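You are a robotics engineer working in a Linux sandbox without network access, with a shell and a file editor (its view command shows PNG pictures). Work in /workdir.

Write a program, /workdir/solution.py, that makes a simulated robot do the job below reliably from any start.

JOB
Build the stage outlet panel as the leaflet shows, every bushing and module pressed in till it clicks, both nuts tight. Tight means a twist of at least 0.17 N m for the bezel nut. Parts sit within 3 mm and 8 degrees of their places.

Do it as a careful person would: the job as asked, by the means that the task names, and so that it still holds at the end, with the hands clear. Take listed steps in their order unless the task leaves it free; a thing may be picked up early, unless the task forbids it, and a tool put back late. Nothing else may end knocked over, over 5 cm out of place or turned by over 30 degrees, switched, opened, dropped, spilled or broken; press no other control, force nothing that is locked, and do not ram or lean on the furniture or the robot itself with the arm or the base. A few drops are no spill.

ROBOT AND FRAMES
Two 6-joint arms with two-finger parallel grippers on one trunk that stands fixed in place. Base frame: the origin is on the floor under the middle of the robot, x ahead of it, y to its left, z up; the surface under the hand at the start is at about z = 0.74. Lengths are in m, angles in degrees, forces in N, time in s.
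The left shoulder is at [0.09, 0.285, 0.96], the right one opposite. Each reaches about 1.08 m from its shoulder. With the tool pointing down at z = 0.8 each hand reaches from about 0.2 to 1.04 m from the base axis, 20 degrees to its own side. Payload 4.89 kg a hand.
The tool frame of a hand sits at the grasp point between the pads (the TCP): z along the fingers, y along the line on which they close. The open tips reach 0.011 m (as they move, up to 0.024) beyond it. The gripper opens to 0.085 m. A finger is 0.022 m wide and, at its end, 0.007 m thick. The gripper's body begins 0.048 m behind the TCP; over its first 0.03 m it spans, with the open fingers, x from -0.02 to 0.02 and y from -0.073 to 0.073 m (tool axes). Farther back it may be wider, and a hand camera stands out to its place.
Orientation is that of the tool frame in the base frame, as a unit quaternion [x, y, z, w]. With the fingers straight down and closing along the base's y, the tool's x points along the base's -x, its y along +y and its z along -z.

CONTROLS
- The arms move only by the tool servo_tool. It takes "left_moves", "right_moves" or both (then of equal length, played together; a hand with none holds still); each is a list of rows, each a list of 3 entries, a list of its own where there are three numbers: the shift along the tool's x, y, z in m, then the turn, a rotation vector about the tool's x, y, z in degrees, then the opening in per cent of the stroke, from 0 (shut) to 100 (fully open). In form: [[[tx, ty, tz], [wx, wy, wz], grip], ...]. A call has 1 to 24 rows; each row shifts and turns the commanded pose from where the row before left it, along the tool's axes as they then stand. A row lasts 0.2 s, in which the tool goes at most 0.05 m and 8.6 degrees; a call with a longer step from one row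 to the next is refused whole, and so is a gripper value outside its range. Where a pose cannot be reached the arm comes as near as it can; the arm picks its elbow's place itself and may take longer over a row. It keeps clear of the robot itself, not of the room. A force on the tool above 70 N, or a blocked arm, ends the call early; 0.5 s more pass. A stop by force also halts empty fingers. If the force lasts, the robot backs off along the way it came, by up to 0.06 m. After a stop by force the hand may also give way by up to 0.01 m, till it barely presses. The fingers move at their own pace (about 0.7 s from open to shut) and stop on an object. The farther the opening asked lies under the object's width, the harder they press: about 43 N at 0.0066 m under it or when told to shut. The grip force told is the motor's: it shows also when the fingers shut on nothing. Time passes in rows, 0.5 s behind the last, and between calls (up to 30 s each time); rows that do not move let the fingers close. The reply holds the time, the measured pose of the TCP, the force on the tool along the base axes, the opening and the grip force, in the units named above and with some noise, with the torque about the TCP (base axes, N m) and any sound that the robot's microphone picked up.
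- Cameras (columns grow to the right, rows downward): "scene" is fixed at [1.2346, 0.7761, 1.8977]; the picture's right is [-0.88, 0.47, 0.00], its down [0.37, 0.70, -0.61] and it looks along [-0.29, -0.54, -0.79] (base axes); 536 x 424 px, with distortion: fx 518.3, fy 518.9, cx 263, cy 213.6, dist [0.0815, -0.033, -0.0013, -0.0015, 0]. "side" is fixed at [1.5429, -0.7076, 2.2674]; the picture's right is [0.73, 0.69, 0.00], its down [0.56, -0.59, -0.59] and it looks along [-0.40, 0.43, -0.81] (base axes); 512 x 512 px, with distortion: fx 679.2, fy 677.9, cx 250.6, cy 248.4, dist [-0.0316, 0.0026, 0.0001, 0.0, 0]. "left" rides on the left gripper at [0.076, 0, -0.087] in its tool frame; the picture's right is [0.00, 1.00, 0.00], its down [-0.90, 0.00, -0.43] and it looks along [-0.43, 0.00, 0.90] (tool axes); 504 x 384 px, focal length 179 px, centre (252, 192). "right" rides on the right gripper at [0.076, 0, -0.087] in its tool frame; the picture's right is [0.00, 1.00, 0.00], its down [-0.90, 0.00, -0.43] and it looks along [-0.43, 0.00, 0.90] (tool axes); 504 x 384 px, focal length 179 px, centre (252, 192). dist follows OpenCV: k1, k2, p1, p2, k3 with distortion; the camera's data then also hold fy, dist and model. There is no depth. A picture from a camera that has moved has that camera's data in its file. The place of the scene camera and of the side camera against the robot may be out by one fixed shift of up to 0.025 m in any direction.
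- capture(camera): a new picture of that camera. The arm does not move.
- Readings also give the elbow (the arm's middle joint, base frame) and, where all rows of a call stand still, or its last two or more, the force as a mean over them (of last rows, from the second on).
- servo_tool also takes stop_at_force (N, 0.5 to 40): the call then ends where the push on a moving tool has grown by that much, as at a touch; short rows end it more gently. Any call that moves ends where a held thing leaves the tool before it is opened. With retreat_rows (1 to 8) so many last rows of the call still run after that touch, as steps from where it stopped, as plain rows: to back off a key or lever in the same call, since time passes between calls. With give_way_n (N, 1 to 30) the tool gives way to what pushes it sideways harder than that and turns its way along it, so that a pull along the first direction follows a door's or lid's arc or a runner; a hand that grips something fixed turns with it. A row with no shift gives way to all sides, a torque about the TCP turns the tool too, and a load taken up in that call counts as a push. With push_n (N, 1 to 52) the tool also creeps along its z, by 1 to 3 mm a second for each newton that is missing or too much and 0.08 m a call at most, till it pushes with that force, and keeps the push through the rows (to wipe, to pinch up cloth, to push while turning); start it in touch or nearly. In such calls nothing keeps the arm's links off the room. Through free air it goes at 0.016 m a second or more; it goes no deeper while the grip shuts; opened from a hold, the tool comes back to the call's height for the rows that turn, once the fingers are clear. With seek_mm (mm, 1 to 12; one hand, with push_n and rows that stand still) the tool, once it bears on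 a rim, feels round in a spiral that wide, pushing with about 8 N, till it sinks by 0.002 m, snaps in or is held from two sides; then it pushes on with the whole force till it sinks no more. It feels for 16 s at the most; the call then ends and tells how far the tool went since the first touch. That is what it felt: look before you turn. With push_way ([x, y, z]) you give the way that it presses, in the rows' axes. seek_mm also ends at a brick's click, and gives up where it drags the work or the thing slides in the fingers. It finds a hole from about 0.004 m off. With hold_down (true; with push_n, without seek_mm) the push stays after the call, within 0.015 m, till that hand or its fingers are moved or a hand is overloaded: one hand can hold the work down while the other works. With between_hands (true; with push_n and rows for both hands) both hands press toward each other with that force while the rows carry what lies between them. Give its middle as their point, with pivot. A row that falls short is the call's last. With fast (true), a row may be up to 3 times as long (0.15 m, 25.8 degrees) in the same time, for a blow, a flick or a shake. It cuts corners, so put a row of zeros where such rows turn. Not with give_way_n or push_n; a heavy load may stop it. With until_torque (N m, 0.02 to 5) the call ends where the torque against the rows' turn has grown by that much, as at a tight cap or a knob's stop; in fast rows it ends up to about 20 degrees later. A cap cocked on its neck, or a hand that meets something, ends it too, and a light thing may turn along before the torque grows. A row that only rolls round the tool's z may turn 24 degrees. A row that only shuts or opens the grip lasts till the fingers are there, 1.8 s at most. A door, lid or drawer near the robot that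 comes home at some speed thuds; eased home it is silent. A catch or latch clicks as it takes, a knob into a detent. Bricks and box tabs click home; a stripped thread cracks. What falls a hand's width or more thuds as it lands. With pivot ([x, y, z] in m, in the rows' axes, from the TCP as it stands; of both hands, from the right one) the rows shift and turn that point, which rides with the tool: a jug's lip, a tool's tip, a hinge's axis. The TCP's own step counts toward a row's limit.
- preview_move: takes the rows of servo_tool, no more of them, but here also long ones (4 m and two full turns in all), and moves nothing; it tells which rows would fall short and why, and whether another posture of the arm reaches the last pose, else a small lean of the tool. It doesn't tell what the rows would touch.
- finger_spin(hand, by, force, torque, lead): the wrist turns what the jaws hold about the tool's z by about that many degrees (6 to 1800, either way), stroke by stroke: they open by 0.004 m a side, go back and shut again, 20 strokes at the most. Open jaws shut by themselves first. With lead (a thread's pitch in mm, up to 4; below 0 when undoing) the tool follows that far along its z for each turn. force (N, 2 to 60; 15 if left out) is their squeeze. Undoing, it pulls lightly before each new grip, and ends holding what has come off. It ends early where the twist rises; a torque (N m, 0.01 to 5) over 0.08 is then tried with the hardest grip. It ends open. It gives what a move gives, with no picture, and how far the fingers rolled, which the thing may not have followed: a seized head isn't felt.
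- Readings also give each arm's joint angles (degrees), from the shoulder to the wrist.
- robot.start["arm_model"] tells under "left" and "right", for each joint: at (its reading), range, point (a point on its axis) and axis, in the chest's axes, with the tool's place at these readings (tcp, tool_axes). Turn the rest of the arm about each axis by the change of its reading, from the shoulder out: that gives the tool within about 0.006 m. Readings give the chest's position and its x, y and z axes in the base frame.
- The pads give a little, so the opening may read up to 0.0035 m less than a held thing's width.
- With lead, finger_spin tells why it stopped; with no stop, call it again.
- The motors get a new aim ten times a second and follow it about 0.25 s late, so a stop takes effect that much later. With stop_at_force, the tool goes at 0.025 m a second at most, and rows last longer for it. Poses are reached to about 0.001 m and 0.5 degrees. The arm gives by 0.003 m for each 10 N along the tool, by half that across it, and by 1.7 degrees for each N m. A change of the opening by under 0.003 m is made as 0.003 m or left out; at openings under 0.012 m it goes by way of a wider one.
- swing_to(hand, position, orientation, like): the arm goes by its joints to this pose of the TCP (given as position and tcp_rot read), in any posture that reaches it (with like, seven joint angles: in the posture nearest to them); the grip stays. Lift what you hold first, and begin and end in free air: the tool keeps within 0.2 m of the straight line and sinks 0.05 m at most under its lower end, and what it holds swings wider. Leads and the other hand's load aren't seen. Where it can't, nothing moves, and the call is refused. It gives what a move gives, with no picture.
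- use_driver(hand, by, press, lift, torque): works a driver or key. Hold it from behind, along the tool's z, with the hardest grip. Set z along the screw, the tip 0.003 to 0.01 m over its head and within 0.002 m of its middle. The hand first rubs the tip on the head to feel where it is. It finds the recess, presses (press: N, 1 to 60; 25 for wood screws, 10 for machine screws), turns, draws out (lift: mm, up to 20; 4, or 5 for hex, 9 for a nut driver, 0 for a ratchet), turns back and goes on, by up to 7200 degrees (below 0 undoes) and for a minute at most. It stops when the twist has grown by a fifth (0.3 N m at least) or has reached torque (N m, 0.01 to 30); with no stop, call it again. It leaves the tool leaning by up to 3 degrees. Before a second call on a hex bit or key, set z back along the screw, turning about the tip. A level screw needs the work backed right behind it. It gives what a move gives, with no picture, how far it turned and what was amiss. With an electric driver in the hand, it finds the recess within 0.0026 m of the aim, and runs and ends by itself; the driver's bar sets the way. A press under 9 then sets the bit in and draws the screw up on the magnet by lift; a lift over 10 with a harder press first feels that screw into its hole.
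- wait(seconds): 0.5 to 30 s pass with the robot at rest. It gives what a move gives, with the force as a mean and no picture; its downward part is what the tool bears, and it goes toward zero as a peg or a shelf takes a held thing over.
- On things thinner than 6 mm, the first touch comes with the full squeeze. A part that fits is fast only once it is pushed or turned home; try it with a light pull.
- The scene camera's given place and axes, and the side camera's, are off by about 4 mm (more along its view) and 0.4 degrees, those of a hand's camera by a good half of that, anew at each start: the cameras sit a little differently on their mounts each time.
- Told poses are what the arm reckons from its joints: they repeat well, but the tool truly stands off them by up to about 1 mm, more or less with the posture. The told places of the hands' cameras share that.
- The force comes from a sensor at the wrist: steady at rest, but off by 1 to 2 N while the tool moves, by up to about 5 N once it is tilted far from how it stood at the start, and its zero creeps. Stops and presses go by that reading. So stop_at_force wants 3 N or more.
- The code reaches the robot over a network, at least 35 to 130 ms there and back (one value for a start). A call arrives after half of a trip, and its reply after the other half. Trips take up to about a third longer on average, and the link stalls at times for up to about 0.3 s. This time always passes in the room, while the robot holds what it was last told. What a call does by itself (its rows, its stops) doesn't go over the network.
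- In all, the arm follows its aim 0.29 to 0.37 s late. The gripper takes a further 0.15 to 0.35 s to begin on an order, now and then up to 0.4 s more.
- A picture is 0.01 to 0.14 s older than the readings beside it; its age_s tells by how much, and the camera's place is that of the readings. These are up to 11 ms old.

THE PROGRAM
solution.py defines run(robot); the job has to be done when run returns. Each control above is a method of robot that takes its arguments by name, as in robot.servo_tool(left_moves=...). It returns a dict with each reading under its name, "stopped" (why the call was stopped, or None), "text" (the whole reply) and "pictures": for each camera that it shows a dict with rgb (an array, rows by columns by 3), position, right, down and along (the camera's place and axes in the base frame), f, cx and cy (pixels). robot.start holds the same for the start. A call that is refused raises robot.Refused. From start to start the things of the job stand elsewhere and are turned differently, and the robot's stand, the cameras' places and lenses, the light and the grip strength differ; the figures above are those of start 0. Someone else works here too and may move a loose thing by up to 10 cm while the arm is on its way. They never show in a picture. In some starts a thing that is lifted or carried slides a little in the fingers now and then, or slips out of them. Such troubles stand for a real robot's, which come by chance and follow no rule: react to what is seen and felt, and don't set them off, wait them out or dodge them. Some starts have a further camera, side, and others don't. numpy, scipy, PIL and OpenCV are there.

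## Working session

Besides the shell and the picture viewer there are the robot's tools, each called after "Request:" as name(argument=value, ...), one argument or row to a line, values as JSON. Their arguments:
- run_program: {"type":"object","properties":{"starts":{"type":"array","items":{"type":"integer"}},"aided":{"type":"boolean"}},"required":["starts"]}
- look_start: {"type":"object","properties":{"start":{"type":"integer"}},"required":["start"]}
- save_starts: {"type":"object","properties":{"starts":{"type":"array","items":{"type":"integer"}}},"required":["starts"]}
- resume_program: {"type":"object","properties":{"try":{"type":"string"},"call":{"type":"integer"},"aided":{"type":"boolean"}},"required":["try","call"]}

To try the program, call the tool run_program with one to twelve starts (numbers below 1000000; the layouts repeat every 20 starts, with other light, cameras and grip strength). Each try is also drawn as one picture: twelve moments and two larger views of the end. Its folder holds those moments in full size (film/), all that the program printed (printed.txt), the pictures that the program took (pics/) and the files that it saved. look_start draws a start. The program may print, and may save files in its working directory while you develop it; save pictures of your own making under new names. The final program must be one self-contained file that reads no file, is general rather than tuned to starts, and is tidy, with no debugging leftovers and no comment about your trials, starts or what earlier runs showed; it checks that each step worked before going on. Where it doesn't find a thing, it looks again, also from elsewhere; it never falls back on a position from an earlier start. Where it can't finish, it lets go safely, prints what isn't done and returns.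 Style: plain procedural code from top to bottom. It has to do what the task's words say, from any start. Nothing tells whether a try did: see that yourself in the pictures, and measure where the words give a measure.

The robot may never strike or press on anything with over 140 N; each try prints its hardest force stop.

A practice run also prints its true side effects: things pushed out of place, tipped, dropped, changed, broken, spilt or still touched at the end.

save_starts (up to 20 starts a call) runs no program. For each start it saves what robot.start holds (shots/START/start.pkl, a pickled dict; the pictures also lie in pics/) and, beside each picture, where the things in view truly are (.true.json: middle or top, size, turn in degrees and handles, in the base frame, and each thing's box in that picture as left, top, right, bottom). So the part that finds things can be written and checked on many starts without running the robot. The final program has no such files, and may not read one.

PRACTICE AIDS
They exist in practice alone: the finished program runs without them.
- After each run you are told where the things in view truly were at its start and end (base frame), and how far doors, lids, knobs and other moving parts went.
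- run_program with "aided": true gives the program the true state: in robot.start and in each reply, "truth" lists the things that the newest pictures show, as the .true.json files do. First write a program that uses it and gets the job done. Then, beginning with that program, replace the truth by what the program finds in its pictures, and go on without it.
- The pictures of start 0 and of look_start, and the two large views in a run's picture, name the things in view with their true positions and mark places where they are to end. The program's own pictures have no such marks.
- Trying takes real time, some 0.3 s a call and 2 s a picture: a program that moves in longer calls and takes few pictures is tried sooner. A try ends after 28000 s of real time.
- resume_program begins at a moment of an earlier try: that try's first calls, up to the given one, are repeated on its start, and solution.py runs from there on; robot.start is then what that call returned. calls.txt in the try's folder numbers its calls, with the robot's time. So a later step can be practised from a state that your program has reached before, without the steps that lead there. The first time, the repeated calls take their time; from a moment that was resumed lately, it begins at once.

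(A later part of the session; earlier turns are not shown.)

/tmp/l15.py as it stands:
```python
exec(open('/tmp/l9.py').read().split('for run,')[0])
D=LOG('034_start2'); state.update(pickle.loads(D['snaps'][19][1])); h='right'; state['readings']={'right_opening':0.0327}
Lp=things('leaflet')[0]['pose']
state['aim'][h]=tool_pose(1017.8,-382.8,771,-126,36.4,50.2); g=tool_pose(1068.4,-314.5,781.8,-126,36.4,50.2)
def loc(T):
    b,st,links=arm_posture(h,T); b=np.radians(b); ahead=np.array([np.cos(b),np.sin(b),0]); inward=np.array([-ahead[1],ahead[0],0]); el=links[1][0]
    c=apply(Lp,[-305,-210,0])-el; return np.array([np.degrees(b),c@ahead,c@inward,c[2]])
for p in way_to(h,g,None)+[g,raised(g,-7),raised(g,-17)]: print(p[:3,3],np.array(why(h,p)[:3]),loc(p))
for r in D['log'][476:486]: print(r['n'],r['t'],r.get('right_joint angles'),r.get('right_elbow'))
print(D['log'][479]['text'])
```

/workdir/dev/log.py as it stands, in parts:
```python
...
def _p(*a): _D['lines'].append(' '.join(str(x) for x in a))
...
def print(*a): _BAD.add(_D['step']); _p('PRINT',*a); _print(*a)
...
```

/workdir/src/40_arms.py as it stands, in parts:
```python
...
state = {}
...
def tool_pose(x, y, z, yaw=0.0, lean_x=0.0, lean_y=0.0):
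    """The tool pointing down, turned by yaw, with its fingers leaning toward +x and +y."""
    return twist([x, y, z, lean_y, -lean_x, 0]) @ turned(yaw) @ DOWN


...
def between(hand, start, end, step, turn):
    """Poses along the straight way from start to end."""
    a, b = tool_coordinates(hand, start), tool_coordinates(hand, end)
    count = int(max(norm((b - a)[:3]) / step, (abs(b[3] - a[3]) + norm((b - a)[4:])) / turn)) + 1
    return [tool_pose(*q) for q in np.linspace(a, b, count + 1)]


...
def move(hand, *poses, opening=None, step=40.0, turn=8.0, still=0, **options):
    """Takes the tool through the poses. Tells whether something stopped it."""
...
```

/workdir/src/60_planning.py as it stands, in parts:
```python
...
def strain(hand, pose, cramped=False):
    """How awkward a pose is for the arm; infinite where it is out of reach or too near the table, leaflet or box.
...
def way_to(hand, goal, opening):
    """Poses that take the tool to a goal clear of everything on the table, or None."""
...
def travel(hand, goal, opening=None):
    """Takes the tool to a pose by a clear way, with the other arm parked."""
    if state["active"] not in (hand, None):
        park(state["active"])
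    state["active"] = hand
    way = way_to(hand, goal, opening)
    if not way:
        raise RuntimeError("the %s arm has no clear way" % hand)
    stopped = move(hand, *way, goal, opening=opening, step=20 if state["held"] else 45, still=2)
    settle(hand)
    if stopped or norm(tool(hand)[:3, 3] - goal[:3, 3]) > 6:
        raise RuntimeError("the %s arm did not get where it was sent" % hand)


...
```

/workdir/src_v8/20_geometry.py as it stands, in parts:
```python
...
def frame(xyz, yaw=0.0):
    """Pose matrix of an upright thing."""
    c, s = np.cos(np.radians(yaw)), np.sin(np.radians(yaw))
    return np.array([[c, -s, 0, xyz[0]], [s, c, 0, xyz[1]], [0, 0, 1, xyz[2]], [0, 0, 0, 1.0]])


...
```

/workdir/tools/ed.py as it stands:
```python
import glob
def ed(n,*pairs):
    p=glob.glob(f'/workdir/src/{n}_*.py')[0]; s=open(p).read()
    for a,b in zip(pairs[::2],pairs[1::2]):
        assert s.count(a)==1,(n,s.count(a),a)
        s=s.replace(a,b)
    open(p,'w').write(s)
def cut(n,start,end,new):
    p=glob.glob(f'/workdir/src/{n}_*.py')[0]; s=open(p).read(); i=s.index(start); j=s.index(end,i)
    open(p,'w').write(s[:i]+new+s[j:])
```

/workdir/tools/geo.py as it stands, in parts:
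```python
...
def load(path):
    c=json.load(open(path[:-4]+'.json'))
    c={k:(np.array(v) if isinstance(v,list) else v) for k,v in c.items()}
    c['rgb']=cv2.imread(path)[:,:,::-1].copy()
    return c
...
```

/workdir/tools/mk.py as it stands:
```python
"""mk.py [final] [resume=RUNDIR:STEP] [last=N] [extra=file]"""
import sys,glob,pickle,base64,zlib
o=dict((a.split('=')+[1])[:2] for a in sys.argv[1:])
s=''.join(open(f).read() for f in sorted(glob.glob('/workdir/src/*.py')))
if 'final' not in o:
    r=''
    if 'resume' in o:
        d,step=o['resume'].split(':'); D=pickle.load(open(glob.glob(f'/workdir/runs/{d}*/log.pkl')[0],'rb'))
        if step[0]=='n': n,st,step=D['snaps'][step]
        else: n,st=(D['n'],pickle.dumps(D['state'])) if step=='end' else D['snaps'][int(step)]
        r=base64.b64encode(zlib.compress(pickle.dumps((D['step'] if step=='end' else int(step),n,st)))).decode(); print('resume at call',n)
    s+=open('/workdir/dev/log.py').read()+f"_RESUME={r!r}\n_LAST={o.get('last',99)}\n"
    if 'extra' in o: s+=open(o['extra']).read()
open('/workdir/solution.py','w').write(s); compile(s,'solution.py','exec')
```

```bash
cd /workdir && sed -i "s/r\['t'\]/r.get('t')/" /tmp/l15.py; python3 /tmp/l15.py | cut -c1-200 | grep -v '^left_\|^truth' | tail -n +9; python3 - <<'E'
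import pickle
for run,a,b in (('024_start22',582,594),('024_start31',552,559),('024_start30',229,240),('028_start39',361,372)):
    D=pickle.load(open(f'/workdir/runs/{run}/log.pkl','rb'))
    for r in D['log']:
        if a<=r['n']<=b and 't' in r: print(run,r['n'],r['t'],[r[h+'_joint angles'] for h in ('left','right') if r[h+'_joint angles'][1]>40],[l for l in r['text'].split('\n') if 'leant' in l or 'hardest' in l])
E
```

```text
477 961.6 [-18.4, 77.9, 0.0, 44.9, 152.2, 32.8, 123.7] [0.4558, -0.545, 1.049]
478 962.7 [-18.4, 77.9, 0.0, 45.0, 152.3, 32.8, 123.7] [0.4558, -0.545, 1.049]
479 None None None
480 965.1 [-13.1, 89.0, 0.0, 20.7, 146.2, 35.6, 132.2] [0.4749, -0.5089, 0.9679]
481 None None None
482 966.1 [-13.0, 89.3, 0.0, 20.1, 145.9, 35.6, 132.2] [0.4762, -0.5089, 0.966]
483 967.9 [-13.0, 91.5, 0.0, 17.8, 145.9, 35.6, 132.2] [0.4749, -0.5089, 0.949]
484 969.4 [-13.0, 91.5, 0.0, 17.8, 145.9, 35.6, 132.2] [0.4749, -0.5089, 0.949]
485 970.9 [-13.1, 89.8, 0.0, 19.9, 146.1, 35.6, 132.2] [0.4759, -0.5091, 0.9619]
486 None None None
t: 965.1
right_position: [1.0682, -0.3148, 0.7818]
right_tcp_rot: [0.763, 0.389, 0.46, -0.233]
right_ft_force: [0.5, -1.2, 0.4]
right_mean force: [0.52, -1.36, 0.46]
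right_wrist_torque: [0.08, -0.11, 0.14]
right_opening: 0.0327
right_grip_force: 0.0
right_joint angles: [-13.1, 89.0, 0.0, 20.7, 146.2, 35.6, 132.2]
right_elbow: [0.4749, -0.5089, 0.9679]
right joints allow a turn about the tool's z of: [40.0, -300.0]
the right upper arm leant on something, up to 15 N
chest position: [0.0001, -0.0, 0.96]
chest axes: [[1.0, 0.0, 0.0], [0.0, 1.0, 0.0], [0.0, 0.0, 1.0]]
024_start22 582 1218.8 [[12.2, 60.0, 0.0, 39.6, 99.2, 90.0, 50.2]] []
024_start22 583 1228.8 [[-18.7, 72.6, 0.0, 49.6, 145.0, 39.2, 118.4]] []
024_start22 585 1231.4 [[-11.9, 86.0, 0.0, 21.0, 136.6, 42.2, 127.5]] ['the right upper arm leant on something, up to 20 N']
024_start22 587 1232.5 [[-11.8, 86.2, 0.0, 20.5, 136.5, 42.2, 127.5]] []
024_start22 588 1234.4 [[-11.8, 88.1, 0.0, 19.1, 136.9, 42.2, 127.5]] []
024_start22 589 1236.9 [[-11.8, 88.0, 0.0, 19.2, 136.9, 42.2, 127.5]] []
024_start22 590 1238.4 [[-11.8, 87.0, 0.0, 20.0, 136.6, 42.2, 127.5]] []
024_start22 592 1244.8 [[-9.5, 54.3, 0.0, 72.9, 115.0, 45.6, 74.0]] []
024_start22 593 1248.5 [[-1.4, 56.1, 0.0, 68.0, 87.9, 46.1, 43.9]] []
024_start31 553 1157.9 [[12.1, 58.9, 0.0, 42.1, 101.8, 90.1, 137.3]] []
024_start31 554 1177.8 [[-1.6, 74.7, 0.0, 18.6, 115.2, 82.3, -18.7]] ['the right upper arm leant on something, up to 21 N']
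024_start31 555 1178.7 [[-1.6, 74.7, 0.0, 18.6, 115.2, 82.3, -18.7]] ['the right upper arm leant on something, up to 14 N']
024_start31 557 1181.2 [[-2.5, 68.5, 0.0, 43.1, 133.3, 82.2, -19.0]] ['the right upper arm leant on something, up to 13 N']
024_start31 559 1182.3 [[-2.5, 68.5, 0.0, 43.1, 133.3, 82.2, -19.0]] []
024_start30 230 459.6 [[2.5, 73.0, 0.0, 38.8, 138.2, 60.7, -44.6]] []
024_start30 231 461.5 [[2.4, 74.5, 0.0, 38.3, 139.2, 60.7, -44.6]] ['the left upper arm leant on something, up to 5 N']
024_start30 232 463.0 [[2.4, 74.4, 0.0, 38.4, 139.3, 60.7, -44.6]] ['the left upper arm leant on something, up to 6 N']
024_start30 233 464.5 [[2.4, 73.6, 0.0, 38.6, 138.7, 60.7, -44.6]] []
024_start30 235 469.8 [[4.2, 57.7, 0.0, 56.5, 117.7, 51.3, -84.5]] []
024_start30 237 471.5 [[4.2, 58.2, 0.0, 56.7, 118.4, 51.3, -84.5]] []
024_start30 238 473.4 [[4.2, 58.6, 0.0, 56.9, 119.0, 51.3, -84.5]] []
024_start30 239 474.8 [[4.3, 58.8, 0.0, 56.8, 119.1, 51.3, -84.5]] []
028_start39 361 696.3 [[6.7, 54.9, 0.0, 76.9, 156.9, 89.6, -0.9]] []
028_start39 362 697.6 [[6.7, 53.6, 0.0, 76.9, 155.6, 89.6, -0.9]] []
028_start39 363 700.3 [[7.0, 77.0, 0.0, 13.6, 76.1, 90.3, -0.9]] ['the right upper arm leant on something, up to 34 N', 'hardest press of base, trunk or arm so far: 34 N']
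028_start39 365 702.2 [[6.9, 77.9, 0.0, 15.7, 78.4, 90.3, -1.5]] ['the right upper arm leant on something, up to 33 N', 'hardest press of base, trunk or arm so far: 34 N']
028_start39 366 703.5 [[6.9, 77.9, 0.0, 15.8, 78.6, 90.3, -1.5]] ['hardest press of base, trunk or arm so far: 34 N']
028_start39 367 704.6 [[6.9, 77.8, 0.0, 15.8, 78.5, 90.3, -1.5]] ['hardest press of base, trunk or arm so far: 34 N']
028_start39 368 706.3 [[6.9, 77.8, 0.0, 15.8, 78.5, 90.3, -1.5]] ['hardest press of base, trunk or arm so far: 34 N']
028_start39 369 708.2 [[6.9, 77.5, 0.0, 15.0, 77.4, 90.3, -1.5]] ['hardest press of base, trunk or arm so far: 34 N']
028_start39 370 709.6 [[6.9, 77.7, 0.0, 16.0, 78.5, 90.3, -1.5]] ['hardest press of base, trunk or arm so far: 34 N']
028_start39 371 711.1 [[6.9, 77.7, 0.0, 16.0, 78.5, 90.3, -1.5]] ['hardest press of base, trunk or arm so far: 34 N']
028_start39 372 712.4 [[6.9, 77.4, 0.0, 14.4, 76.7, 90.3, -1.5]] ['hardest press of base, trunk or arm so far: 34 N']
```

```bash
cd /workdir && cat > dev/x8.py <<'E'
def experiment():
    h='right'
    v=tool_pose(1017.8,-382.8,776.5,-126,36.4,50.2); g=tool_pose(1068.4,-314.5,781.8,-126,36.4,50.2)
    travel(h,v,33)
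    way=way_to(h,g,None)+[g]
    _p('slow')
    for a,b in zip(way,way[1:]):
        for p in between(h,a,b,8,5)[1:]:
            move(h,p,step=3,still=2)
    state['robot'].capture(camera='scene')
    _p('back slow'); move(h,*way[::-1],step=4,still=2)
    _p('in slow'); move(h,*way,step=4,still=2)
    _p('back slow'); move(h,*way[::-1],step=4,still=2)
    _p('in fast'); move(h,*way,step=45,still=2)
    _p('back slow'); move(h,*way[::-1],step=4,still=2)
    _p('in straight'); move(h,g,step=6,still=2)
    _p('inward')
    for k in range(8): move(h,frame((-1,3,0))@state['aim'][h],step=3,still=2)
E
python3 tools/mk.py resume=034_start2:19 extra=dev/x8.py
```

```text
resume at call 476
```

Request:
resume_program(
  try="034_start2",
  call=476,
  aided=true,
)

```text
start 2: the program ran to its end; ended at 1021 s after 35 calls; force stops 0; side effects: outlet panel leaflet is still touched; picture: runs/035_start2/film.png
truly, at the start (base frame, m): barrier strip middle [0.935, -0.275, 0.765], turned 90.0 degrees; barrier strip middle [0.895, -0.275, 0.765], turned 90.0 degrees; power faceplate middle [0.872, 0.295, 0.751], turned 92.0 degrees; audio faceplate middle [0.989, 0.391, 0.751], turned 97.0 degrees; data faceplate middle [0.925, 0.191, 0.751], turned 71.0 degrees; panel bezel middle [0.768, -0.338, 0.745], turned 91.0 degrees; cable bushing middle [0.857, -0.14, 0.749], turned 118.0 degrees; cable bushing middle [0.712, -0.089, 0.749], turned 76.0 degrees; cable bushing middle [0.753, 0.035, 0.749], turned 65.0 degrees; power module middle [0.736, 0.19, 0.756], turned 85.0 degrees; power module middle [0.652, 0.201, 0.756], turned 115.0 degrees; audio module middle [0.799, 0.17, 0.756], turned 117.0 degrees; audio module middle [0.827, 0.373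, 0.756], turned 65.0 degrees; audio module middle [0.76, 0.251, 0.756], turned 76.0 degrees; audio module middle [0.663, 0.315, 0.756], turned 105.0 degrees; data module middle [0.816, 0.421, 0.756], turned 85.0 degrees
truly, at the end (base frame, m): barrier strip middle [0.865, -0.031, 0.776], turned 0.0 degrees; barrier strip middle [0.866, 0.031, 0.776], turned 0.0 degrees; power faceplate middle [0.865, -0.062, 0.801], turned 90.0 degrees; audio faceplate middle [0.866, 0.0, 0.801], turned 90.0 degrees; data faceplate middle [0.865, 0.062, 0.801], turned 90.0 degrees; panel bezel middle [0.865, 0.0, 0.805], turned 90.0 degrees; cable bushing middle [0.865, 0.0, 0.757], turned 103.0 degrees; cable bushing middle [0.865, -0.062, 0.757], turned -28.0 degrees; cable bushing middle [0.865, 0.062, 0.757], turned -25.0 degrees; power module middle [0.901, -0.062, 0.795], turned 90.0 degrees; power module middle [0.829, -0.062, 0.795], turned 90.0 degrees; audio module middle [0.902, -0.014, 0.795], turned 90.0 degrees; audio module middle [0.83, 0.014, 0.795], turned 90.0 degrees; audio module middle [0.902, 0.015, 0.795], turned 91.0 degrees; audio module middle [0.83, -0.015, 0.795], turned 89.0 degrees; data module middle [0.829, 0.062, 0.795], turned 90.0 degrees
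```

```bash
cd /workdir && cut -c1-100 runs/035*/log.txt; ls runs/035*/pics
```

```text
  #478 t950.3 travel r [1017.5 -383.   776.9 -125.7   36.4   50.2] e[-0.3 -0.2  0.4] F[ 0.8 -0.9  0.
slow
  #479 t952.0 experiment r [1020.5 -377.2  777.  -125.7   36.4   50.2] e[-1.4 -0.  -0.1] F[ 0.4 -2. 
  #480 t953.7 experiment r [1025.5 -371.8  777.3 -125.7   36.4   50.2] e[-0.6 -0.3 -0.2] F[ 1.2 -1.3
  #481 t955.4 experiment r [1029.4 -365.8  777.4 -125.7   36.4   50.2] e[-1.  -0.  -0.5] F[-0.4 -0.8
  #482 t957.1 experiment r [1033.8 -360.   779.  -125.7   36.4   50.2] e[-0.8  0.1 -0.2] F[ 0.2 -1.2
  #483 t958.8 experiment r [1037.9 -354.6  780.2 -125.7   36.4   50.2] e[-0.9 -0.2 -0.3] F[-0.2 -1.3
  #484 t960.4 experiment r [1042.2 -348.2  781.4 -125.7   36.4   50.2] e[-0.8  0.5 -0.4] F[ 1.1 -2.4
  #485 t962.1 experiment r [1046.1 -342.8  785.  -125.7   36.4   50.2] e[-1.2  0.2 -0.1] F[ 0.8 -1.5
  #486 t963.8 experiment r [1050.5 -336.8  788.1 -125.7   36.4   50.2] e[-1.   0.5 -0.2] F[ 0.6 -2.9
  #487 t965.4 experiment r [1054.8 -330.7  791.8 -125.7   36.4   50.2] e[-0.9  0.9  0.2] F[ 1.1 -1.6
  #488 t967.1 experiment r [1059.4 -325.3  791.3 -125.7   36.4   50.2] e[-0.5  0.6 -0.3] F[ 0.7 -1.6
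  #489 t968.8 experiment r [1062.9 -320.   791.7 -125.7   36.4   50.2] e[-1.3  0.2  0.1] F[ 0.2 -1.1
  #490 t970.5 experiment r [1067.  -314.   791.8 -125.7   36.4   50.2] e[-1.4  0.5  0.2] F[ 0.9 -1.4
  #491 t971.9 experiment r [1066.9 -314.   786.1 -125.7   36.4   50.2] e[-1.5  0.5 -0.6] F[ 0.3 -1.2
  #492 t973.4 experiment r [1067.2 -313.9  781.4 -125.7   36.4   50.2] e[-1.2  0.6 -0.4] F[-0.2 -1.3
back slow
  #494 t980.8 experiment r [1017.  -382.5  776.  -125.7   36.4   50.2] e[-0.7  0.4 -0.7] F[ 1.7 -1.2
in slow
  #496 t988.1 experiment r [1066.8 -314.5  781.6 -125.7   36.4   50.2] e[-1.6  0.  -0.2] F[ 0.2 -1. 
back slow
  #498 t995.5 experiment r [1017.4 -382.4  776.  -125.7   36.4   50.2] e[-0.3  0.5 -0.7] F[ 0.4 -1.4
in fast
  #499 t997.8 experiment r [1068.1 -314.4  780.8 -126.1   36.4   50. ] e[-0.3  0.1 -1. ] F[ 0.5 -2.1
back slow
  #501 t1005.2 experiment r [1018.3 -382.5  776.2 -126.2   36.5   49.8] e[ 0.6  0.4 -0.5] F[ 1.4 -1.
in straight
  #502 t1009.2 experiment r [1069.3 -314.2  781.1 -126.2   36.5   49.8] e[ 0.9  0.3 -0.7] F[ 0.3 -1.
inward
  #503 t1010.7 experiment r [1068.9 -312.2  781.1 -126.2   36.5   49.8] e[ 1.5 -0.7 -0.7] F[ 0.6 -2.
  #504 t1012.2 experiment r [1068.  -308.3  781.1 -126.2   36.5   49.8] e[ 1.6  0.2 -0.7] F[ 1.2 -2.
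  #505 t1013.7 experiment r [1067.2 -305.7  780.9 -126.2   36.5   49.8] e[ 1.8 -0.2 -0.9] F[ 1.  -1.
  #506 t1015.1 experiment r [1065.7 -302.5  780.7 -126.2   36.5   49.8] e[ 1.3  0.  -1.1] F[ 0.7 -1.
  #507 t1016.6 experiment r [1064.4 -299.9  780.5 -126.2   36.5   49.8] e[ 1.  -0.4 -1.3] F[ 0.5 -1.
  #508 t1018.1 experiment r [1064.  -296.7  780.6 -126.2   36.5   49.8] e[ 1.6 -0.2 -1.2] F[ 0.6 -1.
  #509 t1019.6 experiment r [1062.9 -293.8  780.1 -126.2   36.5   49.8] e[ 1.5 -0.3 -1.7] F[ 0.6 -1.
  #510 t1021.1 experiment r [1061.7 -291.1  781.1 -126.2   36.5   49.8] e[ 1.3 -0.6 -0.7] F[ 0.3 -1.
END real 40s
544_scene.json
544_scene.png
```

```bash
cd /workdir && grep -c -i leant runs/035*/log.txt; python3 - <<'E'
import pickle
D=pickle.load(open(f'/workdir/runs/035_start2/log.pkl','rb'))
for r in D['log'][-9:]: print(r['n'],r['right_joint angles'],r['right_elbow'],[l for l in r['text'].split('\n') if 'leant' in l or 'hardest' in l])
E
```

```text
0
502 [-13.0, 89.3, 0.0, 19.9, 145.4, 35.9, 132.1] [0.4759, -0.5089, 0.965] []
503 [-12.9, 89.1, 0.0, 20.3, 145.8, 36.0, 132.3] [0.4758, -0.5082, 0.9669] []
504 [-12.7, 88.9, 0.0, 20.8, 146.3, 36.1, 132.6] [0.4759, -0.5059, 0.968] []
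505 [-12.5, 88.5, 0.0, 21.7, 147.0, 36.2, 132.8] [0.4762, -0.5051, 0.9707] []
506 [-12.3, 88.2, 0.0, 22.5, 147.7, 36.3, 133.0] [0.4768, -0.504, 0.9742] []
507 [-12.2, 87.9, 0.0, 23.3, 148.3, 36.4, 133.2] [0.4769, -0.5032, 0.9761] []
508 [-11.9, 87.7, 0.0, 23.6, 148.7, 36.5, 133.5] [0.4771, -0.501, 0.9771] []
509 [-11.8, 87.4, 0.0, 24.4, 149.3, 36.6, 133.7] [0.4769, -0.5, 0.979] []
510 [-11.6, 87.0, 0.0, 25.1, 149.9, 36.7, 133.9] [0.477, -0.4989, 0.9819] []
```

View /workdir/runs/035_start2/film.png

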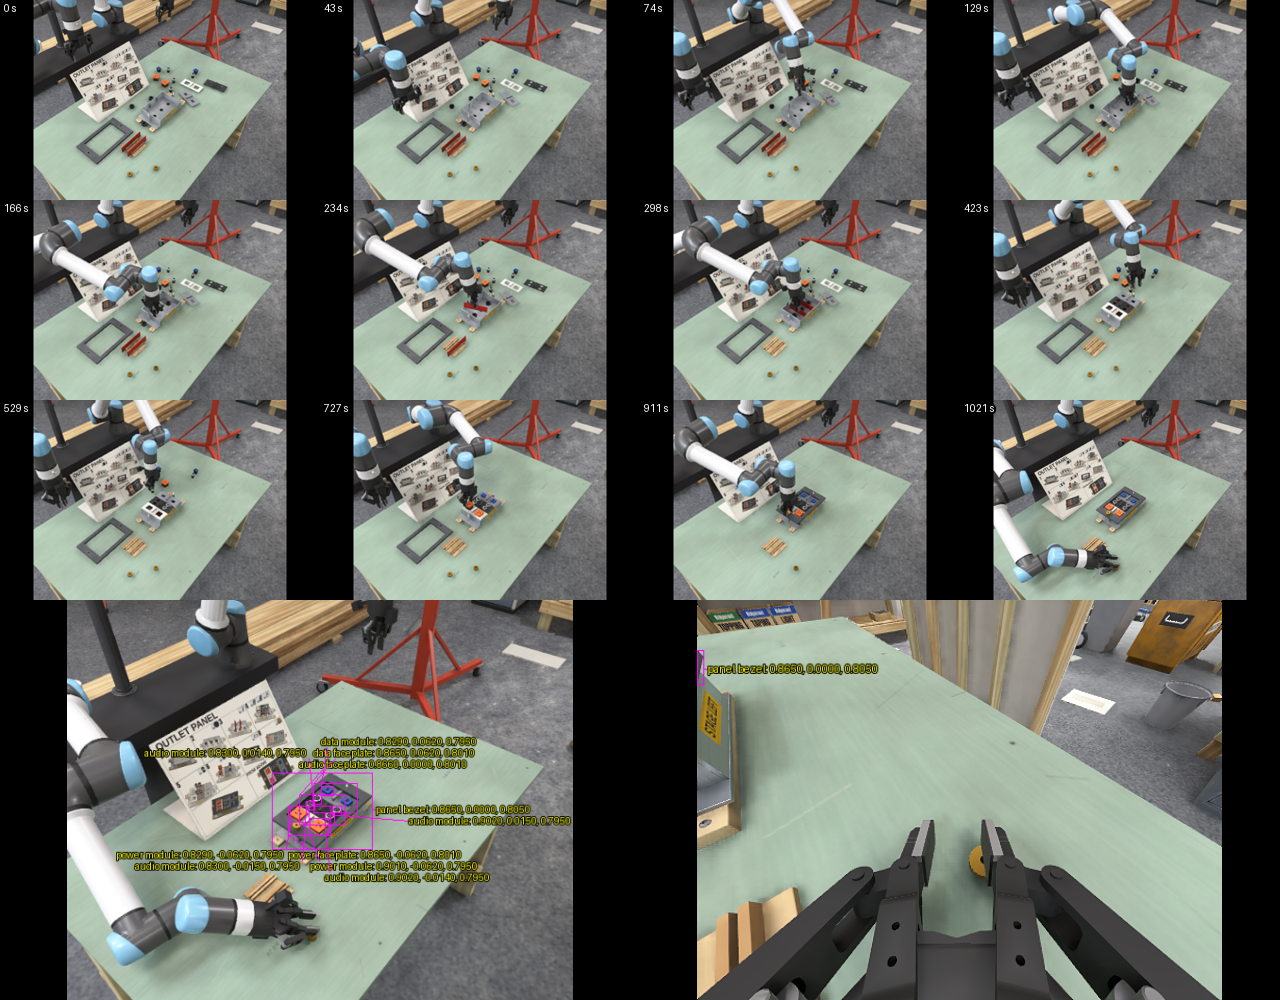

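```bash
cd /workdir && python3 - <<'E'
exec(open('/workdir/tools/ed.py').read())
ed(60,'''    stopped = move(hand, *way, goal, opening=opening, step=20 if state["held"] else 45, still=2)
''','''    step = 3 if strain(hand, goal) == np.inf else 20 if state["held"] else 45
    stopped = move(hand, *way, goal, opening=opening, step=step, still=2)
''')
E
python3 tools/mk.py resume=031_start45:n292 last=5; grep -n "=== step [456] \|at n292" runs/031_start45/log.txt
```

```text
resume at call 292
382:=== step 4 strip at call 280 real 496s
398:SEARCH strip from [868.4 -27.  808.8] y16.6 t2.7 at n292
502:=== step 5 strip at call 325 real 662s
684:=== step 6 data plate at call 390 real 826s
```

Request:
resume_program(
  try="031_start45",
  call=292,
  aided=true,
)

```text
start 45: the program ran to its end; ended at 734 s after 75 calls; force stops 0; side effects: none; picture: runs/036_start45/film.png
truly, at the start (base frame, m): barrier strip middle [0.935, -0.275, 0.765], turned 90.0 degrees; barrier strip middle [0.895, -0.275, 0.765], turned 90.0 degrees; power faceplate middle [0.89, 0.295, 0.751], turned 90.0 degrees; audio faceplate middle [0.954, 0.405, 0.751], turned 115.0 degrees; data faceplate middle [0.942, 0.21, 0.751], turned 97.0 degrees; panel bezel middle [0.747, -0.272, 0.745], turned 86.0 degrees; cable bushing middle [0.775, -0.105, 0.749], turned 112.0 degrees; cable bushing middle [0.771, -0.023, 0.749], turned 90.0 degrees; cable bushing middle [0.724, 0.063, 0.749], turned 95.0 degrees; power module middle [0.75, 0.153, 0.756], turned 76.0 degrees; power module middle [0.671, 0.119, 0.756], turned 94.0 degrees; audio module middle [0.779, 0.23, 0.756], turned 119.0 degrees; audio module middle [0.641, 0.244, 0.756], turned 68.0 degrees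; audio module middle [0.672, 0.191, 0.756], turned 91.0 degrees; audio module middle [0.68, 0.324, 0.756], turned 60.0 degrees; data module middle [0.832, 0.435, 0.756], turned 67.0 degrees
truly, at the end (base frame, m): barrier strip middle [0.865, -0.031, 0.776], turned 0.0 degrees; barrier strip middle [0.865, 0.032, 0.776], turned 0.0 degrees; power faceplate middle [0.89, 0.295, 0.751], turned 90.0 degrees; audio faceplate middle [0.954, 0.405, 0.751], turned 115.0 degrees; data faceplate middle [0.942, 0.21, 0.751], turned 97.0 degrees; panel bezel middle [0.747, -0.272, 0.745], turned 86.0 degrees; cable bushing middle [0.865, 0.0, 0.757], turned -93.0 degrees; cable bushing middle [0.865, 0.062, 0.757], turned 0.0 degrees; cable bushing middle [0.865, -0.062, 0.757], turned -52.0 degrees; power module middle [0.75, 0.153, 0.756], turned 76.0 degrees; power module middle [0.671, 0.119, 0.756], turned 94.0 degrees; audio module middle [0.779, 0.23, 0.756], turned 119.0 degrees; audio module middle [0.641, 0.244, 0.756], turned 68.0 degrees; audio module middle [0.672, 0.191, 0.756], turned 91.0 degrees; audio module middle [0.68, 0.324, 0.756], turned 60.0 degrees; data module middle [0.832, 0.435, 0.756], turned 67.0 degrees
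cut at step 6
```

```bash
cd /workdir && python3 tools/sum.py 036; grep "hand_over\|PLAN\|LEANT\|release" runs/036*/log.txt | cut -c1-210
```

```text
## 036_start45
4 strip : (856,-1,772 t105 1.26) SLID
5 strip : SLID
PLAN strip at [878.5 -31.8 761.8] y35.1 t75.0 cost 11.8 right last True (1.8s) w38.476 [ 891.8    1.2  789.2 -144.6   37.2   25.1] [ 891.8    1.2  789.2 -144.6   37.2   25.1]
  #320 t632.2 hand_over l [764.   83.6 944.5   8.9  24.8 -42. ] e[-0.1  0.1 -0.7] F[ 3.7 -1.6  2.1] T[0.3, 0.48, -0.35] op 16.3/0.1  TRUE-est [ 13.2 -84.7 -86. ] yaw 0.0 tilt 43
    fit/hand_over strip [321] [803.1  -0.8 860.6] y-0.5 t44.6 d[-0.  -0.4  0.  -0.  -0.   0.5] q0.66 TRUE-est [ 0.6  0.9 -0.6] yaw 0.0 tilt 43
  #322 t635.8 hand_over l [763.2  34.1 896.1   9.6  24.9 -42.1] e[0.3 0.3 0.2] F[ 3.4 -1.4  2.7] T[0.36, 0.51, -0.35] op 16.3/0.2  TRUE-est [ 14.  -35.5 -37.3] yaw 0.0 tilt 43
  #323 t637.4 hand_over l [763.1  34.1 895.8   9.4  24.8 -41.8] e[ 0.2  0.3 -0.1] F[ 4.1 -2.5  3.3] T[0.55, 0.51, -0.4] op 3.2/40.4  TRUE-est [ 14.  -35.4 -37.1] yaw 0.0 tilt 43
  #324 t638.9 hand_over r [836.    8.  884.9 169.1  40.   23.6] e[-0.4 -0.3 -0.1] F[-0.1 -0.6  1.2] T[0.01, 0.1, 0.05] op 47.9/0.2  TRUE-est [-38.9 -17.8  32.8] yaw 0.0 tilt 44
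  #339 t676.8 release l [825.1  31.2 803.9   0.2  23.7   0.3] e[0.5 1.1 0.2] F[ 1.2 -1.4  1.9] T[0.18, 0.24, 0.08] op 12.8/0.2 
  #340 t678.4 release l [824.9  31.  829.2   0.2  23.7   0.3] e[0.3 0.9 0.5] F[ 1.6 -0.7  1.5] T[0.1, 0.26, 0.0] op 12.8/0.1 
PLAN strip at [ 935.6 -274.7  745. ] y-89.8 t0.0 cost 2.9 right last True (0.0s) w3 [ 935.6 -276.1  792.6   90.2   -0.     7.7] [863.4 -31.7 803.5  -0.1   7.7  -0. ]
  #365 t731.8 release r [863.5 -30.7 805.1   0.5   7.8   0.3] e[-0.5 -0.1  2.9] F[ 0.6  1.1 -0.2] T[-0.15, 0.07, -0.02] op 12.8/0.0 
  #366 t733.5 release r [863.4 -31.2 827.9   0.3   7.5   0.5] e[-0.6 -0.6  0.7] F[ 0.1  0.4 -0.5] T[-0.05, 0.0, -0.04] op 12.8/0.1 
```

```bash
cd /workdir && python3 tools/sum.py 031_start45; grep "=== step 1[0-9] " runs/031_start45/log.txt; cat tools/mk.py; cat src/50_finding.py
```

```text
## 031_start45
1 bushing : OUT (832,47,764 t54 1.09)
2 bushing : OUT (847,-17,774 t178 1.14) sits askew in fingers
3 bushing : OUT (753,-436,748 t55 1.16)
4 strip : OUT (856,-1,772 t105 1.26) other hand missed  right arm has no clear right arm has no clear right arm has no clear right arm has no clear right arm has no clear right arm has no clear right arm has no clear ... right arm has no clear FAILED
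5 strip : OUT (934,-138,774 t93 1.20) OUT (936,-274,746 t9 1.10)
6 data : OUT (924,203,740 t0 1.13)
7 audio : OUT x1 (889,89,806 t13 1.07)
8 power : OUT (885,229,740 t0 1.12) notthere (865,-63,793 t3 1.00)
9 audio : OUT (858,190,750 t81 1.06)
10 audio : OUT (1022,-80,750 t82 1.11) OUT (792,203,750 t81 1.08) SLID
11 audio : OUT (725,24,740 t1 1.19)
12 audio : DRAG (1026,-89,750 t82 1.09) DRAG (1035,-93,750 t82 1.09) DRAG there is no hold on  (1035,-93,749 t82 1.11) DRAG there is no hold on  (1035,-93,750 t82 1.12) ... there is no hold on  FAILED
13 data : OUT (780,374,740 t0 1.16 ERR80 t0)
14 data : OUT (818,162,748 t82 1.06)
15 power : OUT (842,-29,808 t22 1.16)
16 power : OUT (695,74,740 t0 1.27)
17 bezel : OUT (815,-112,786 t19 1.19) x1 (901,-167,752 t90 1.12)
18 nut : OUT (866,-159,738 t5 1.21)
19 nut : OUT (789,90,809 t2 1.28)
22 screw : The panel is built and
=== step 10 audio module at call 613 real 1297s
=== step 11 audio module at call 837 real 1654s
=== step 12 audio module at call 907 real 1766s
=== step 13 data module at call 996 real 1925s
=== step 14 data module at call 1045 real 1990s
=== step 15 power module at call 1111 real 2086s
=== step 16 power module at call 1178 real 2181s
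=== step 17 bezel at call 1232 real 2255s
=== step 18 nut at call 1294 real 2395s
=== step 19 nut at call 1348 real 2546s
"""mk.py [final] [resume=RUNDIR:STEP] [last=N] [extra=file]"""
import sys,glob,pickle,base64,zlib
o=dict((a.split('=')+[1])[:2] for a in sys.argv[1:])
s=''.join(open(f).read() for f in sorted(glob.glob('/workdir/src/*.py')))
if 'final' not in o:
    r=''
    if 'resume' in o:
        d,step=o['resume'].split(':'); D=pickle.load(open(glob.glob(f'/workdir/runs/{d}*/log.pkl')[0],'rb'))
        if step[0]=='n': n,st,step=D['snaps'][step]
        else: n,st=(D['n'],pickle.dumps(D['state'])) if step=='end' else D['snaps'][int(step)]
        r=base64.b64encode(zlib.compress(pickle.dumps((D['step'] if step=='end' else int(step),n,st)))).decode(); print('resume at call',n)
    s+=open('/workdir/dev/log.py').read()+f"_RESUME={r!r}\n_LAST={o.get('last',99)}\n"
    if 'extra' in o: s+=open(o['extra']).read()
open('/workdir/solution.py','w').write(s); compile(s,'solution.py','exec')
# ------------------------------------------------------------------ finding things

CELL = 2.0


def ramp(value, nil, full):
    return np.clip((value - nil) / (full - nil), 0, 1)


def colours(view):
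    """How much each pixel looks like each colour, judged against the green table top."""
    if "colours" in view:
        return view["colours"]
    rows, columns = view["rgb"].shape[:2]
    pixels = np.mgrid[1.5:rows:4, 1.5:columns:4][::-1].transpose(1, 2, 0)
    rays = np.dstack([(pixels - view["centre"]) / view["f"], np.ones(pixels.shape[:2])]).reshape(-1, 3)
    covered = np.any([hidden(model, pose, apply(view["pose"], 400 * rays), view["pose"][:3, 3], 3.0)
                      for model, pose in view["covers"]], axis=0)
    free = cv2.resize(np.float32(~covered).reshape(pixels.shape[:2]), (columns, rows))
    logs = np.log(cv2.GaussianBlur(view["rgb"].astype(np.float32), (0, 0), 0.7) + 12)
    green, warm, light = logs @ np.float32([-0.5, 1, -0.5]), logs @ np.float32([1, 0, -1]), logs.mean(2)
    if view["hand"] not in state["table colour"]:
        table = (free > 0.9) & (green > np.percentile(green[free > 0.9], 60))
        state["table colour"][view["hand"]] = np.median(green[table]), np.median(warm[table])
    green, warm = green - state["table colour"][view["hand"]][0], warm - state["table colour"][view["hand"]][1]
    table = free * ramp(green, -0.06, -0.03) * ramp(abs(warm), 0.15, 0.08) * ramp(light, 4.0, 4.4) + 1e-4
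    light = light - np.divide(*[cv2.blur(cv2.blur(image, (81, 81)), (81, 81)) for image in (light * table, table)])
    thing = np.maximum(ramp(green, -0.035, -0.085), ramp(light, -0.7, -1.0))
    grey = thing * ramp(abs(warm - 0.03), 0.4, 0.2)
    hue = green / np.maximum(warm, 0.1)
    view["colours"] = {
        "free": free, "any": thing, "grey": grey,
        "pale": grey * ramp(light, -0.5, -0.2), "dark": grey * ramp(light, -0.05, -0.4),
        "blue": ramp(warm, -0.15, -0.4), "orange": ramp(warm, 0.5, 0.8) * ramp(abs(hue + 0.15), 0.18, 0.1),
        "red": ramp(warm, 0.2, 0.5) * ramp(hue, -0.25, -0.35), "brass": ramp(warm, 0.2, 0.45) * ramp(hue, -0.05, 0.03)}
    return view["colours"]


def plan_view(views, colour, xs, ys, z):
    """How much the views agree on the colour at each place of a level. Where none shows it, anything may be."""
    points = np.dstack([*np.meshgrid(xs, ys, indexing="ij"), np.full((len(xs), len(ys)), z)])
    total, weights = 1e-15 * (colour == "any"), 1e-15
    for view in views:
        pixels, way = np.float32(project(view, points)), view["pose"][:3, 3] - points
        nearness = (way[..., 2] / (way ** 2).sum(2)) ** 3
        weight = cv2.remap(colours(view)["free"], pixels, None, cv2.INTER_LINEAR) * nearness
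        total = total + weight * cv2.remap(colours(view)[colour], pixels, None, cv2.INTER_LINEAR)
        weights = weights + weight
    return np.float32(total / weights)


def stencil(model, z, size):
    """Weights that count for a colour just within a level cut through the model, and against it just outside."""
    steps = np.arange(-size, size + 1) * CELL
    points = np.dstack([*np.meshgrid(steps, steps, indexing="ij"), np.full((len(steps),) * 2, z)])
    gap, whole = [distance(m, np.eye(4), points.reshape(-1, 3)).reshape(points.shape[:2]) for m in (
        [p[:3] + (z - 50, z + 50) + p[5:] for p in model if p[3] < z < p[4] and p[7] in roles]
        for roles in (("solid", "plain", "hole"), ("solid", "plain")))]
    inside, outside = ramp(gap, 0.5, -1.5), ramp(gap, 0.5, 3) * ramp(gap, 10, 6)
    holes, outside = outside * (whole < 0), outside * (whole >= 0)
    outside += holes * min(8, outside.sum() / (holes.sum() + 1e-9))
    border = inside * ramp(gap, -10, -6)
    return np.float32((inside / inside.sum() + border / border.sum()) / 2 - outside / outside.sum())


def candidates(views, kind, middle, reach, count):
    """The likeliest places of a kind of thing within reach of the middle, as (score, pose)."""
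    model, colour, levels, yaws = LOOKS[kind]
    size = int((max(np.hypot(p[1], p[2]) for p in model) / 2 + 10) / CELL)
    xs, ys = [m + CELL * np.arange(-int(r / CELL) - size, int(r / CELL) + size + 1) for m, r in zip(middle, reach)]
    plan = np.min([plan_view(views, colour, xs, ys, middle[2] + z) for z in levels], axis=0)
    weights = stencil(model, np.mean(levels), size)
    scores = np.array([cv2.filter2D(plan, -1, cv2.warpAffine(weights, cv2.getRotationMatrix2D(
        (size, size), float(yaw), 1), weights.shape))[size:-size, size:-size] for yaw in yaws])
    best, xs, ys, found = scores.max(0), xs[size:-size], ys[size:-size], []
    for _ in range(count):
        i, j = np.unravel_index(np.argmax(best), best.shape)
        found.append((best[i, j], frame((xs[i], ys[j], middle[2]), yaws[scores[:, i, j].argmax()])))
        best[np.hypot(xs[:, None] - xs[i], ys - ys[j]) < 22] = -1
    return found


def silhouette(view, model, pose):
    """The pixels that a thing takes up."""
    mask = np.zeros(view["rgb"].shape[:2], np.uint8)
    for prism in model:
        ring = corners(prism)
        ends = np.float32(project(view, apply(pose, [np.c_[ring, np.full(len(ring), z)] for z in prism[3:5]])))
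        if prism[7] == "hole":
            ends = cv2.intersectConvexConvex(ends[0], ends[1])[1]
        if prism[7] != "mark" and ends is not None:
            hull = cv2.convexHull(np.int32(16 * np.clip(ends.reshape(-1, 2), -20000, 20000)))
            cv2.fillConvexPoly(mask, hull, int(prism[7] != "hole"), shift=4)
    return mask


def singled_out(view, thing):
    """The view, without the known things that could be taken for this one."""
    colour, free = LOOKS[thing["kind"]][1], colours(view)["free"].copy()
    for other in state["things"]:
        shade = LOOKS[other["kind"]][1] if other["kind"] in LOOKS else "any"
        if other is not thing and (shade in (colour, "any") or {shade, colour} in ({"grey", "dark"}, {"grey", "pale"})):
            if colour == "brass" or other["kind"] != "rack":
                free[cv2.dilate(silhouette(view, MODELS[other["kind"]], other["pose"]), np.ones((3, 3))) > 0] = 0
    maps = {"free": colours(view)["free"], colour: free * colours(view)[colour]}
    return {**view, "told apart": free, "colours": maps}


def likeness(views, kind, pose):
    """How much more of its colour singled-out views show within a thing's outline than just outside it."""
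    sums = np.zeros(4)
    for view in views:
        mask = silhouette(view, MODELS[kind], pose)
        if LOOKS[kind][1] in ("orange", "blue"):
            head, stem = silhouette(view, MODELS[kind][:1], pose), silhouette(view, MODELS[kind][1:], pose)
            mask = head if apply(inv(pose), view["pose"][:3, 3])[2] > MODELS[kind][0][3] else np.uint8(head > stem)
        x, y, width, height = cv2.boundingRect(mask)
        part = np.s_[max(0, y - 4):y + height + 4, max(0, x - 4):x + width + 4]
        inside, colour, clear = mask[part] > 0, view["colours"][LOOKS[kind][1]][part], view["told apart"][part]
        outside = cv2.dilate(mask[part], np.ones((9, 9))) > mask[part]
        sums += colour[inside].sum(), (0.1 + 0.9 * clear[inside]).sum(), colour[outside].sum(), clear[outside].sum()
    return sums[0] / (sums[1] + 1) - sums[2] / (sums[3] + 1)


def climb(views, kind, pose, freedoms, steps):
    """Shifts and turns a pose for as long as that makes it more like the pictures. Gives (likeness, pose)."""
    best, lever = likeness(views, kind, pose), size_of(kind) / 2
    for step in steps:
        for change in np.tile(np.diag([1, 1, 1] + [45 / lever] * 3)[:freedoms], (2, 1)):
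            for sign in BOTH:
                for _ in range(6):
                    pivot = frame(middle_of(MODELS[kind], pose))
                    moved = pivot @ twist(sign * step * change) @ inv(pivot) @ pose
                    score = likeness(views, kind, moved)
                    if score <= best:
                        break
                    best, pose = score, moved
    return best, pose


def edge_maps(view, colour):
    """For twelve directions, how near each pixel is to a crisp edge that faces that way; last, the colour."""
    logs = np.log(cv2.GaussianBlur(view["rgb"].astype(np.float32), (0, 0), 0.8) + 30)
    slopes = cv2.Scharr(logs, -1, 1, 0) / 32 + 1j * cv2.Scharr(logs, -1, 0, 1) / 32
    slope = np.sqrt((slopes ** 2).mean(2))
    crests = cv2.Canny(np.int16(3000 * slope.real), np.int16(3000 * slope.imag), 30, 30, L2gradient=True) > 0
    strength, cone, maps = crests * ramp(abs(slope), 0.005, 0.05), -norm(np.mgrid[-3:4, -3:4], axis=0) / 4, []
    for angle in range(0, 180, 15):
        facing = ramp(abs(wrap(np.angle(slope, deg=True) - angle, 180)), 30, 12)
        near = grey_dilation(np.float32(strength * facing), structure=cone)
        maps.append(near - cv2.blur(near, (25, 25)) / 2)
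    return 0.3 + colours(view)["free"] * (np.array(maps + [colours(view)[colour]]) - 0.3)


def small_guesses(views, thing, middle, reach, roll_step):
    """The poses of a small thing, over all ways of lying near the middle, whose edges the views bear out best."""
    kind, model, steps = thing["kind"], MODELS[thing["kind"]], np.arange(-reach, reach + 1, 1.5)
    places = np.array(list(product(steps, steps, range(-6, 30, 3)))) + [*middle[:2], 0]
    places[:, 2] += skyline(0, thing)[cells_of(places)]
    middle, windows, found = np.r_[middle[:2], np.median(places[:, 2])], [], []
    for view in views:
        maps = np.pad(view["edges"], ((0, 0), (60, 60), (60, 60)))
        pixels = np.clip(np.rint(project(view, places)).astype(int), 0, np.array(view["rgb"].shape[1::-1]) - 1)
        slid = np.lib.stride_tricks.sliding_window_view(maps, np.ptp(pixels, axis=0)[::-1] + 1, axis=(1, 2))
        windows.append(({**view, "covers": []}, slid, pixels.min(0) + 60, tuple((pixels - pixels.min(0)).T[::-1])))
    tilts = sorted({0, 20, 38, 58, 106, 124, 142, 160, *TUMBLES[kind]})
    for tilt, roll in product(tilts, range(0, SAME_SHAPE[kind][1], roll_step)):
        count = 1 + int(24 * np.sin(np.radians(tilt))) if is_round(kind) or roll else 24
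        for yaw in np.arange(count) * 360 / count:
            turn, scores = turned(yaw) @ tilted(tilt) @ turned(roll), 0
            pose = frame(middle - middle_of(model, turn)) @ turn
            for view, slid, corner, pixels in windows:
                points, tangents = visible_edges(view, [p for p in model if p[7] != "mark"], pose, step=3.0)
                if len(points):
                    spots, normals = edge_normals(view, pose, points, tangents)
                    angles = np.rint(np.degrees(np.arctan2(normals[:, 1], normals[:, 0])) / 15).astype(int) % 12
                    for weight, layers, at in ((1, angles, spots), (0.3, 12, project(view, apply(pose, core(model))))):
                        at = np.clip(np.rint(at - project(view, middle)).astype(int), -60, 60) + corner
                        scores = scores + weight * slid[layers, at[:, 1], at[:, 0]].mean(0)[pixels]
            found.append((np.max(scores), frame(places[np.argmax(scores)] - middle) @ pose))
    return [pose for _, pose in sorted(found, key=lambda option: -option[0])]


def large_guesses(views, kind, seed):
    """The poses of a strip, plate or bezel near a rough one whose outlines the views bear out best."""
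    model, found = MODELS[kind], []
    for roll, pitch in product((0, -30, 30, -60, 60, 90) if kind == "strip" else (0, -20, 20), (0, -15, 15, -35, 35)):
        turn = turned(yaw_of(seed)) @ tilted(pitch, roll)
        found.append(climb(views, kind, frame(middle_of(model, seed) - middle_of(model, turn)) @ turn, 3, [3]))
    poses = [pose for _, pose in sorted(found, key=lambda option: -option[0])[:6]]
    return poses + [climb(views, kind, pose, 6, [3, 1.5])[1] for pose in poses]


def perches(thing, middle, reach):
    """The poses near the middle in which a plate or the bezel would come to rest on what stands there."""
    model, steps, poses = MODELS[thing["kind"]], np.arange(-reach, reach + 1, 4), []
    xs, ys = [np.linspace(1 - side / 2, side / 2 - 1, int(side / 7)) for side in model[0][1:3]]
    under = np.array(list(product(xs, ys, [model[0][3]])))
    under = under[distance(model, np.eye(4), under) <= 0] - under.mean(0)
    slid = np.lib.stride_tricks.sliding_window_view(np.float32(skyline(2, thing) - 2), (len(steps),) * 2)
    tilts = [tilted(pitch, roll) for pitch in range(-42, 43, 6) for roll in range(-60, 61, 10)]
    for yaw in range(0, 180, 3):
        turns, levels = turned(yaw) @ np.array(tilts), []
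        for turn in turns:
            points = apply(turn, under) + [*middle[:2] - reach, 0]
            levels.append((slid[cells_of(points)] - np.float32(points[:, 2, None, None])).max(0))
        which, i, j = np.nonzero(np.array(levels) < np.min(levels, axis=0) + 1.5)
        laid = turns[which]
        laid[:, :3, 3] = np.c_[middle[0] + steps[i], middle[1] + steps[j], np.array(levels)[which, i, j]]
        poses.append(laid @ frame((0, 0, -model[0][3])))
    return np.concatenate(poses)


def perched_guesses(views, thing, middle):
    """The resting poses of a plate or the bezel whose upper edges the views bear out best."""
    rings = [(*outline(p, (p[1] + p[2]) / 10), p[4]) for p in MODELS[thing["kind"]] if p[7] != "plain"]
    ends = np.concatenate([[np.c_[ring + step * along, np.tile([z, 1], (len(ring), 1))] for step in (0, 1)]
                           for ring, along, z in rings], axis=1)

    def scores(poses):
        points, total = np.tensordot(ends, poses[:, :3], (2, 2)), 0
        for view in views:
            spots, beside = project(view, points)
            angles = np.rint(np.angle((beside - spots) @ [1j, -1], deg=True) / 15).astype(int) % 12
            at = np.rint(np.clip(spots, 0, np.array(view["rgb"].shape[1::-1]) - 1)).astype(int)
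            total = total + view["edges"][angles, at[..., 1], at[..., 0]].mean(0)
        return total

    poses = perches(thing, middle, 72)
    poses = poses[np.argsort(np.concatenate([-scores(part) for part in np.array_split(poses, 300)]))[:300]]
    for step in np.geomspace(5, 0.7, 24):
        options = poses[:, None] @ np.array([twist(step * change) for change in np.vstack([np.eye(7, 6), -np.eye(6)])])
        poses = options[np.arange(len(poses)), scores(options.reshape(-1, 4, 4)).reshape(len(poses), -1).argmax(1)]
    found = []
    for pose in poses[np.argsort(-scores(poses))]:
        if all(abs(ends @ (pose - other).T).max() > 4 for other in found):
            found.append(pose)
    return found[:5]


def recognise(views, thing, seed, last):
    """Finds how a thing lies near a rough pose, whichever way it has fallen. Gives (score, pose)."""
    kind, model = thing["kind"], MODELS[thing["kind"]]
    views = [{**view, "edges": edge_maps(view, LOOKS[kind][1])} for view in views]

    def best_of(guesses):
        found = []
        for pose in guesses:
            for spread in (3, 1):
                pose, share = fit(views, model, pose, [spread] * 3 + [2 * spread] * 3, around(thing))
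            gap = room(apply(pose, skin(model, 4.0)), thing, *things("leaflet"))
            rests = abs(gap) < 4 and room(apply(raised(pose, 2), core(model)), thing) > -1
            like = likeness(views, kind, pose)
            coloured = like > 0.15 or LOOKS[kind][1] in ("pale", "grey", "dark")
            found.append((share + like / 3 if rests and coloured else 0.0, pose))
        return max(found, key=lambda option: option[0])

    guesses = [raised(last, -drop) for drop in range(0, 50, 6) if norm(last[:2, 3] - seed[:2, 3]) < 100]
    if kind in TUMBLES:
        seed = small_guesses(views, thing, middle_of(model, seed), 36, 90)[0]
        return best_of(guesses + small_guesses(views, thing, middle_of(model, seed), 12, 18)[:8])
    guesses += large_guesses(views, kind, seed)
    if kind != "strip":
        guesses += perched_guesses(views, thing, seed[:2, 3])
    near = best_of(guesses)[1]
    score, pose = best_of([near] + [near @ frame(by * axis) for by in (-8, 8, -17, 17) for axis in np.eye(3)[:2]])
    if "plate" in kind and score < 0.9:
        turns = [turned(yaw_of(seed)) @ tilted(pitch, 180) for pitch in (0, -10, 10)]
        return best_of([pose] + [climb(views, kind, resting(thing, seed[:2, 3], turn), 2, [3])[1] for turn in turns])
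    return score, pose


def read_face(views, kind, pose):
    """Turns a module's pose to agree with the marks on its face."""
    sign, marks = MARKS[kind]
    steps = np.arange(-12, 12.1, 0.25)
    grid = np.dstack([*np.meshgrid(steps, steps, indexing="ij"), np.full((len(steps),) * 2, FACE)])
    channel, radius = 2 if kind == "data module" else 0, 7 if kind == "audio module" else 10.5
    faces = [sample(np.float32(view["rgb"][..., channel]), project(view, apply(pose, grid))) for view in views]
    grid = grid[6:-6, 6:-6]
    within = np.float32(ramp(norm(grid[..., :2], axis=2), radius + 0.5, radius - 0.5))
    turns, scores = np.arange(-180, 180, {"audio module": 1, "power module": 90, "data module": 180}[kind]), []
    for turn in turns:
        points = apply(turned(-turn), grid.reshape(-1, 3))
        drawn = np.max([ramp(prism_distance(mark, points), 0.7, -0.7) for mark in marks], axis=0).reshape(within.shape)
        drawn = np.float32(sign * (drawn - np.average(drawn, weights=within)) * within)
        scores.append(sum(cv2.matchTemplate(face, drawn / norm(drawn), cv2.TM_CCORR).max() for face in faces))
    return pose @ turned(turns[np.argmax(scores)])


def calibrate(hand, views, box):
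    """Finds how the camera sits on the hand from views of the box all round. Gives the box's pose."""
    model, x, spreads = MODELS["box"], np.zeros(12), [3, 3, 3, 0.3, 0.3, 0.3] + [9, 9, 9, 0, 0, 5]
    for reach in (7, 6, 5, 4, 3, 2, 2, 1.5, 1.5):
        matches = []
        for view in views:
            points, tangents = visible_edges(view, model, box @ twist(x[6:]))
            if len(points) > 8:
                matches.append((view, points) + match_edges(view, box @ twist(x[6:]), points, tangents, reach))

        def misses(step):
            seat, pose = twist(step[:6]), box @ twist(step[6:])
            return np.concatenate([((project({**v, "pose": v["told"] @ seat}, apply(pose, p)) - found) * normals).sum(1)
                                   for v, p, found, normals, _ in matches])

        x = solve(misses, 0.1 * np.concatenate([m[4] for m in matches]), spreads, x, reach / 3)
        state["mount"][hand] = twist(x[:6])
        for view in views:
            view["pose"] = view["told"] @ state["mount"][hand]
    return box @ twist(x[6:])
```

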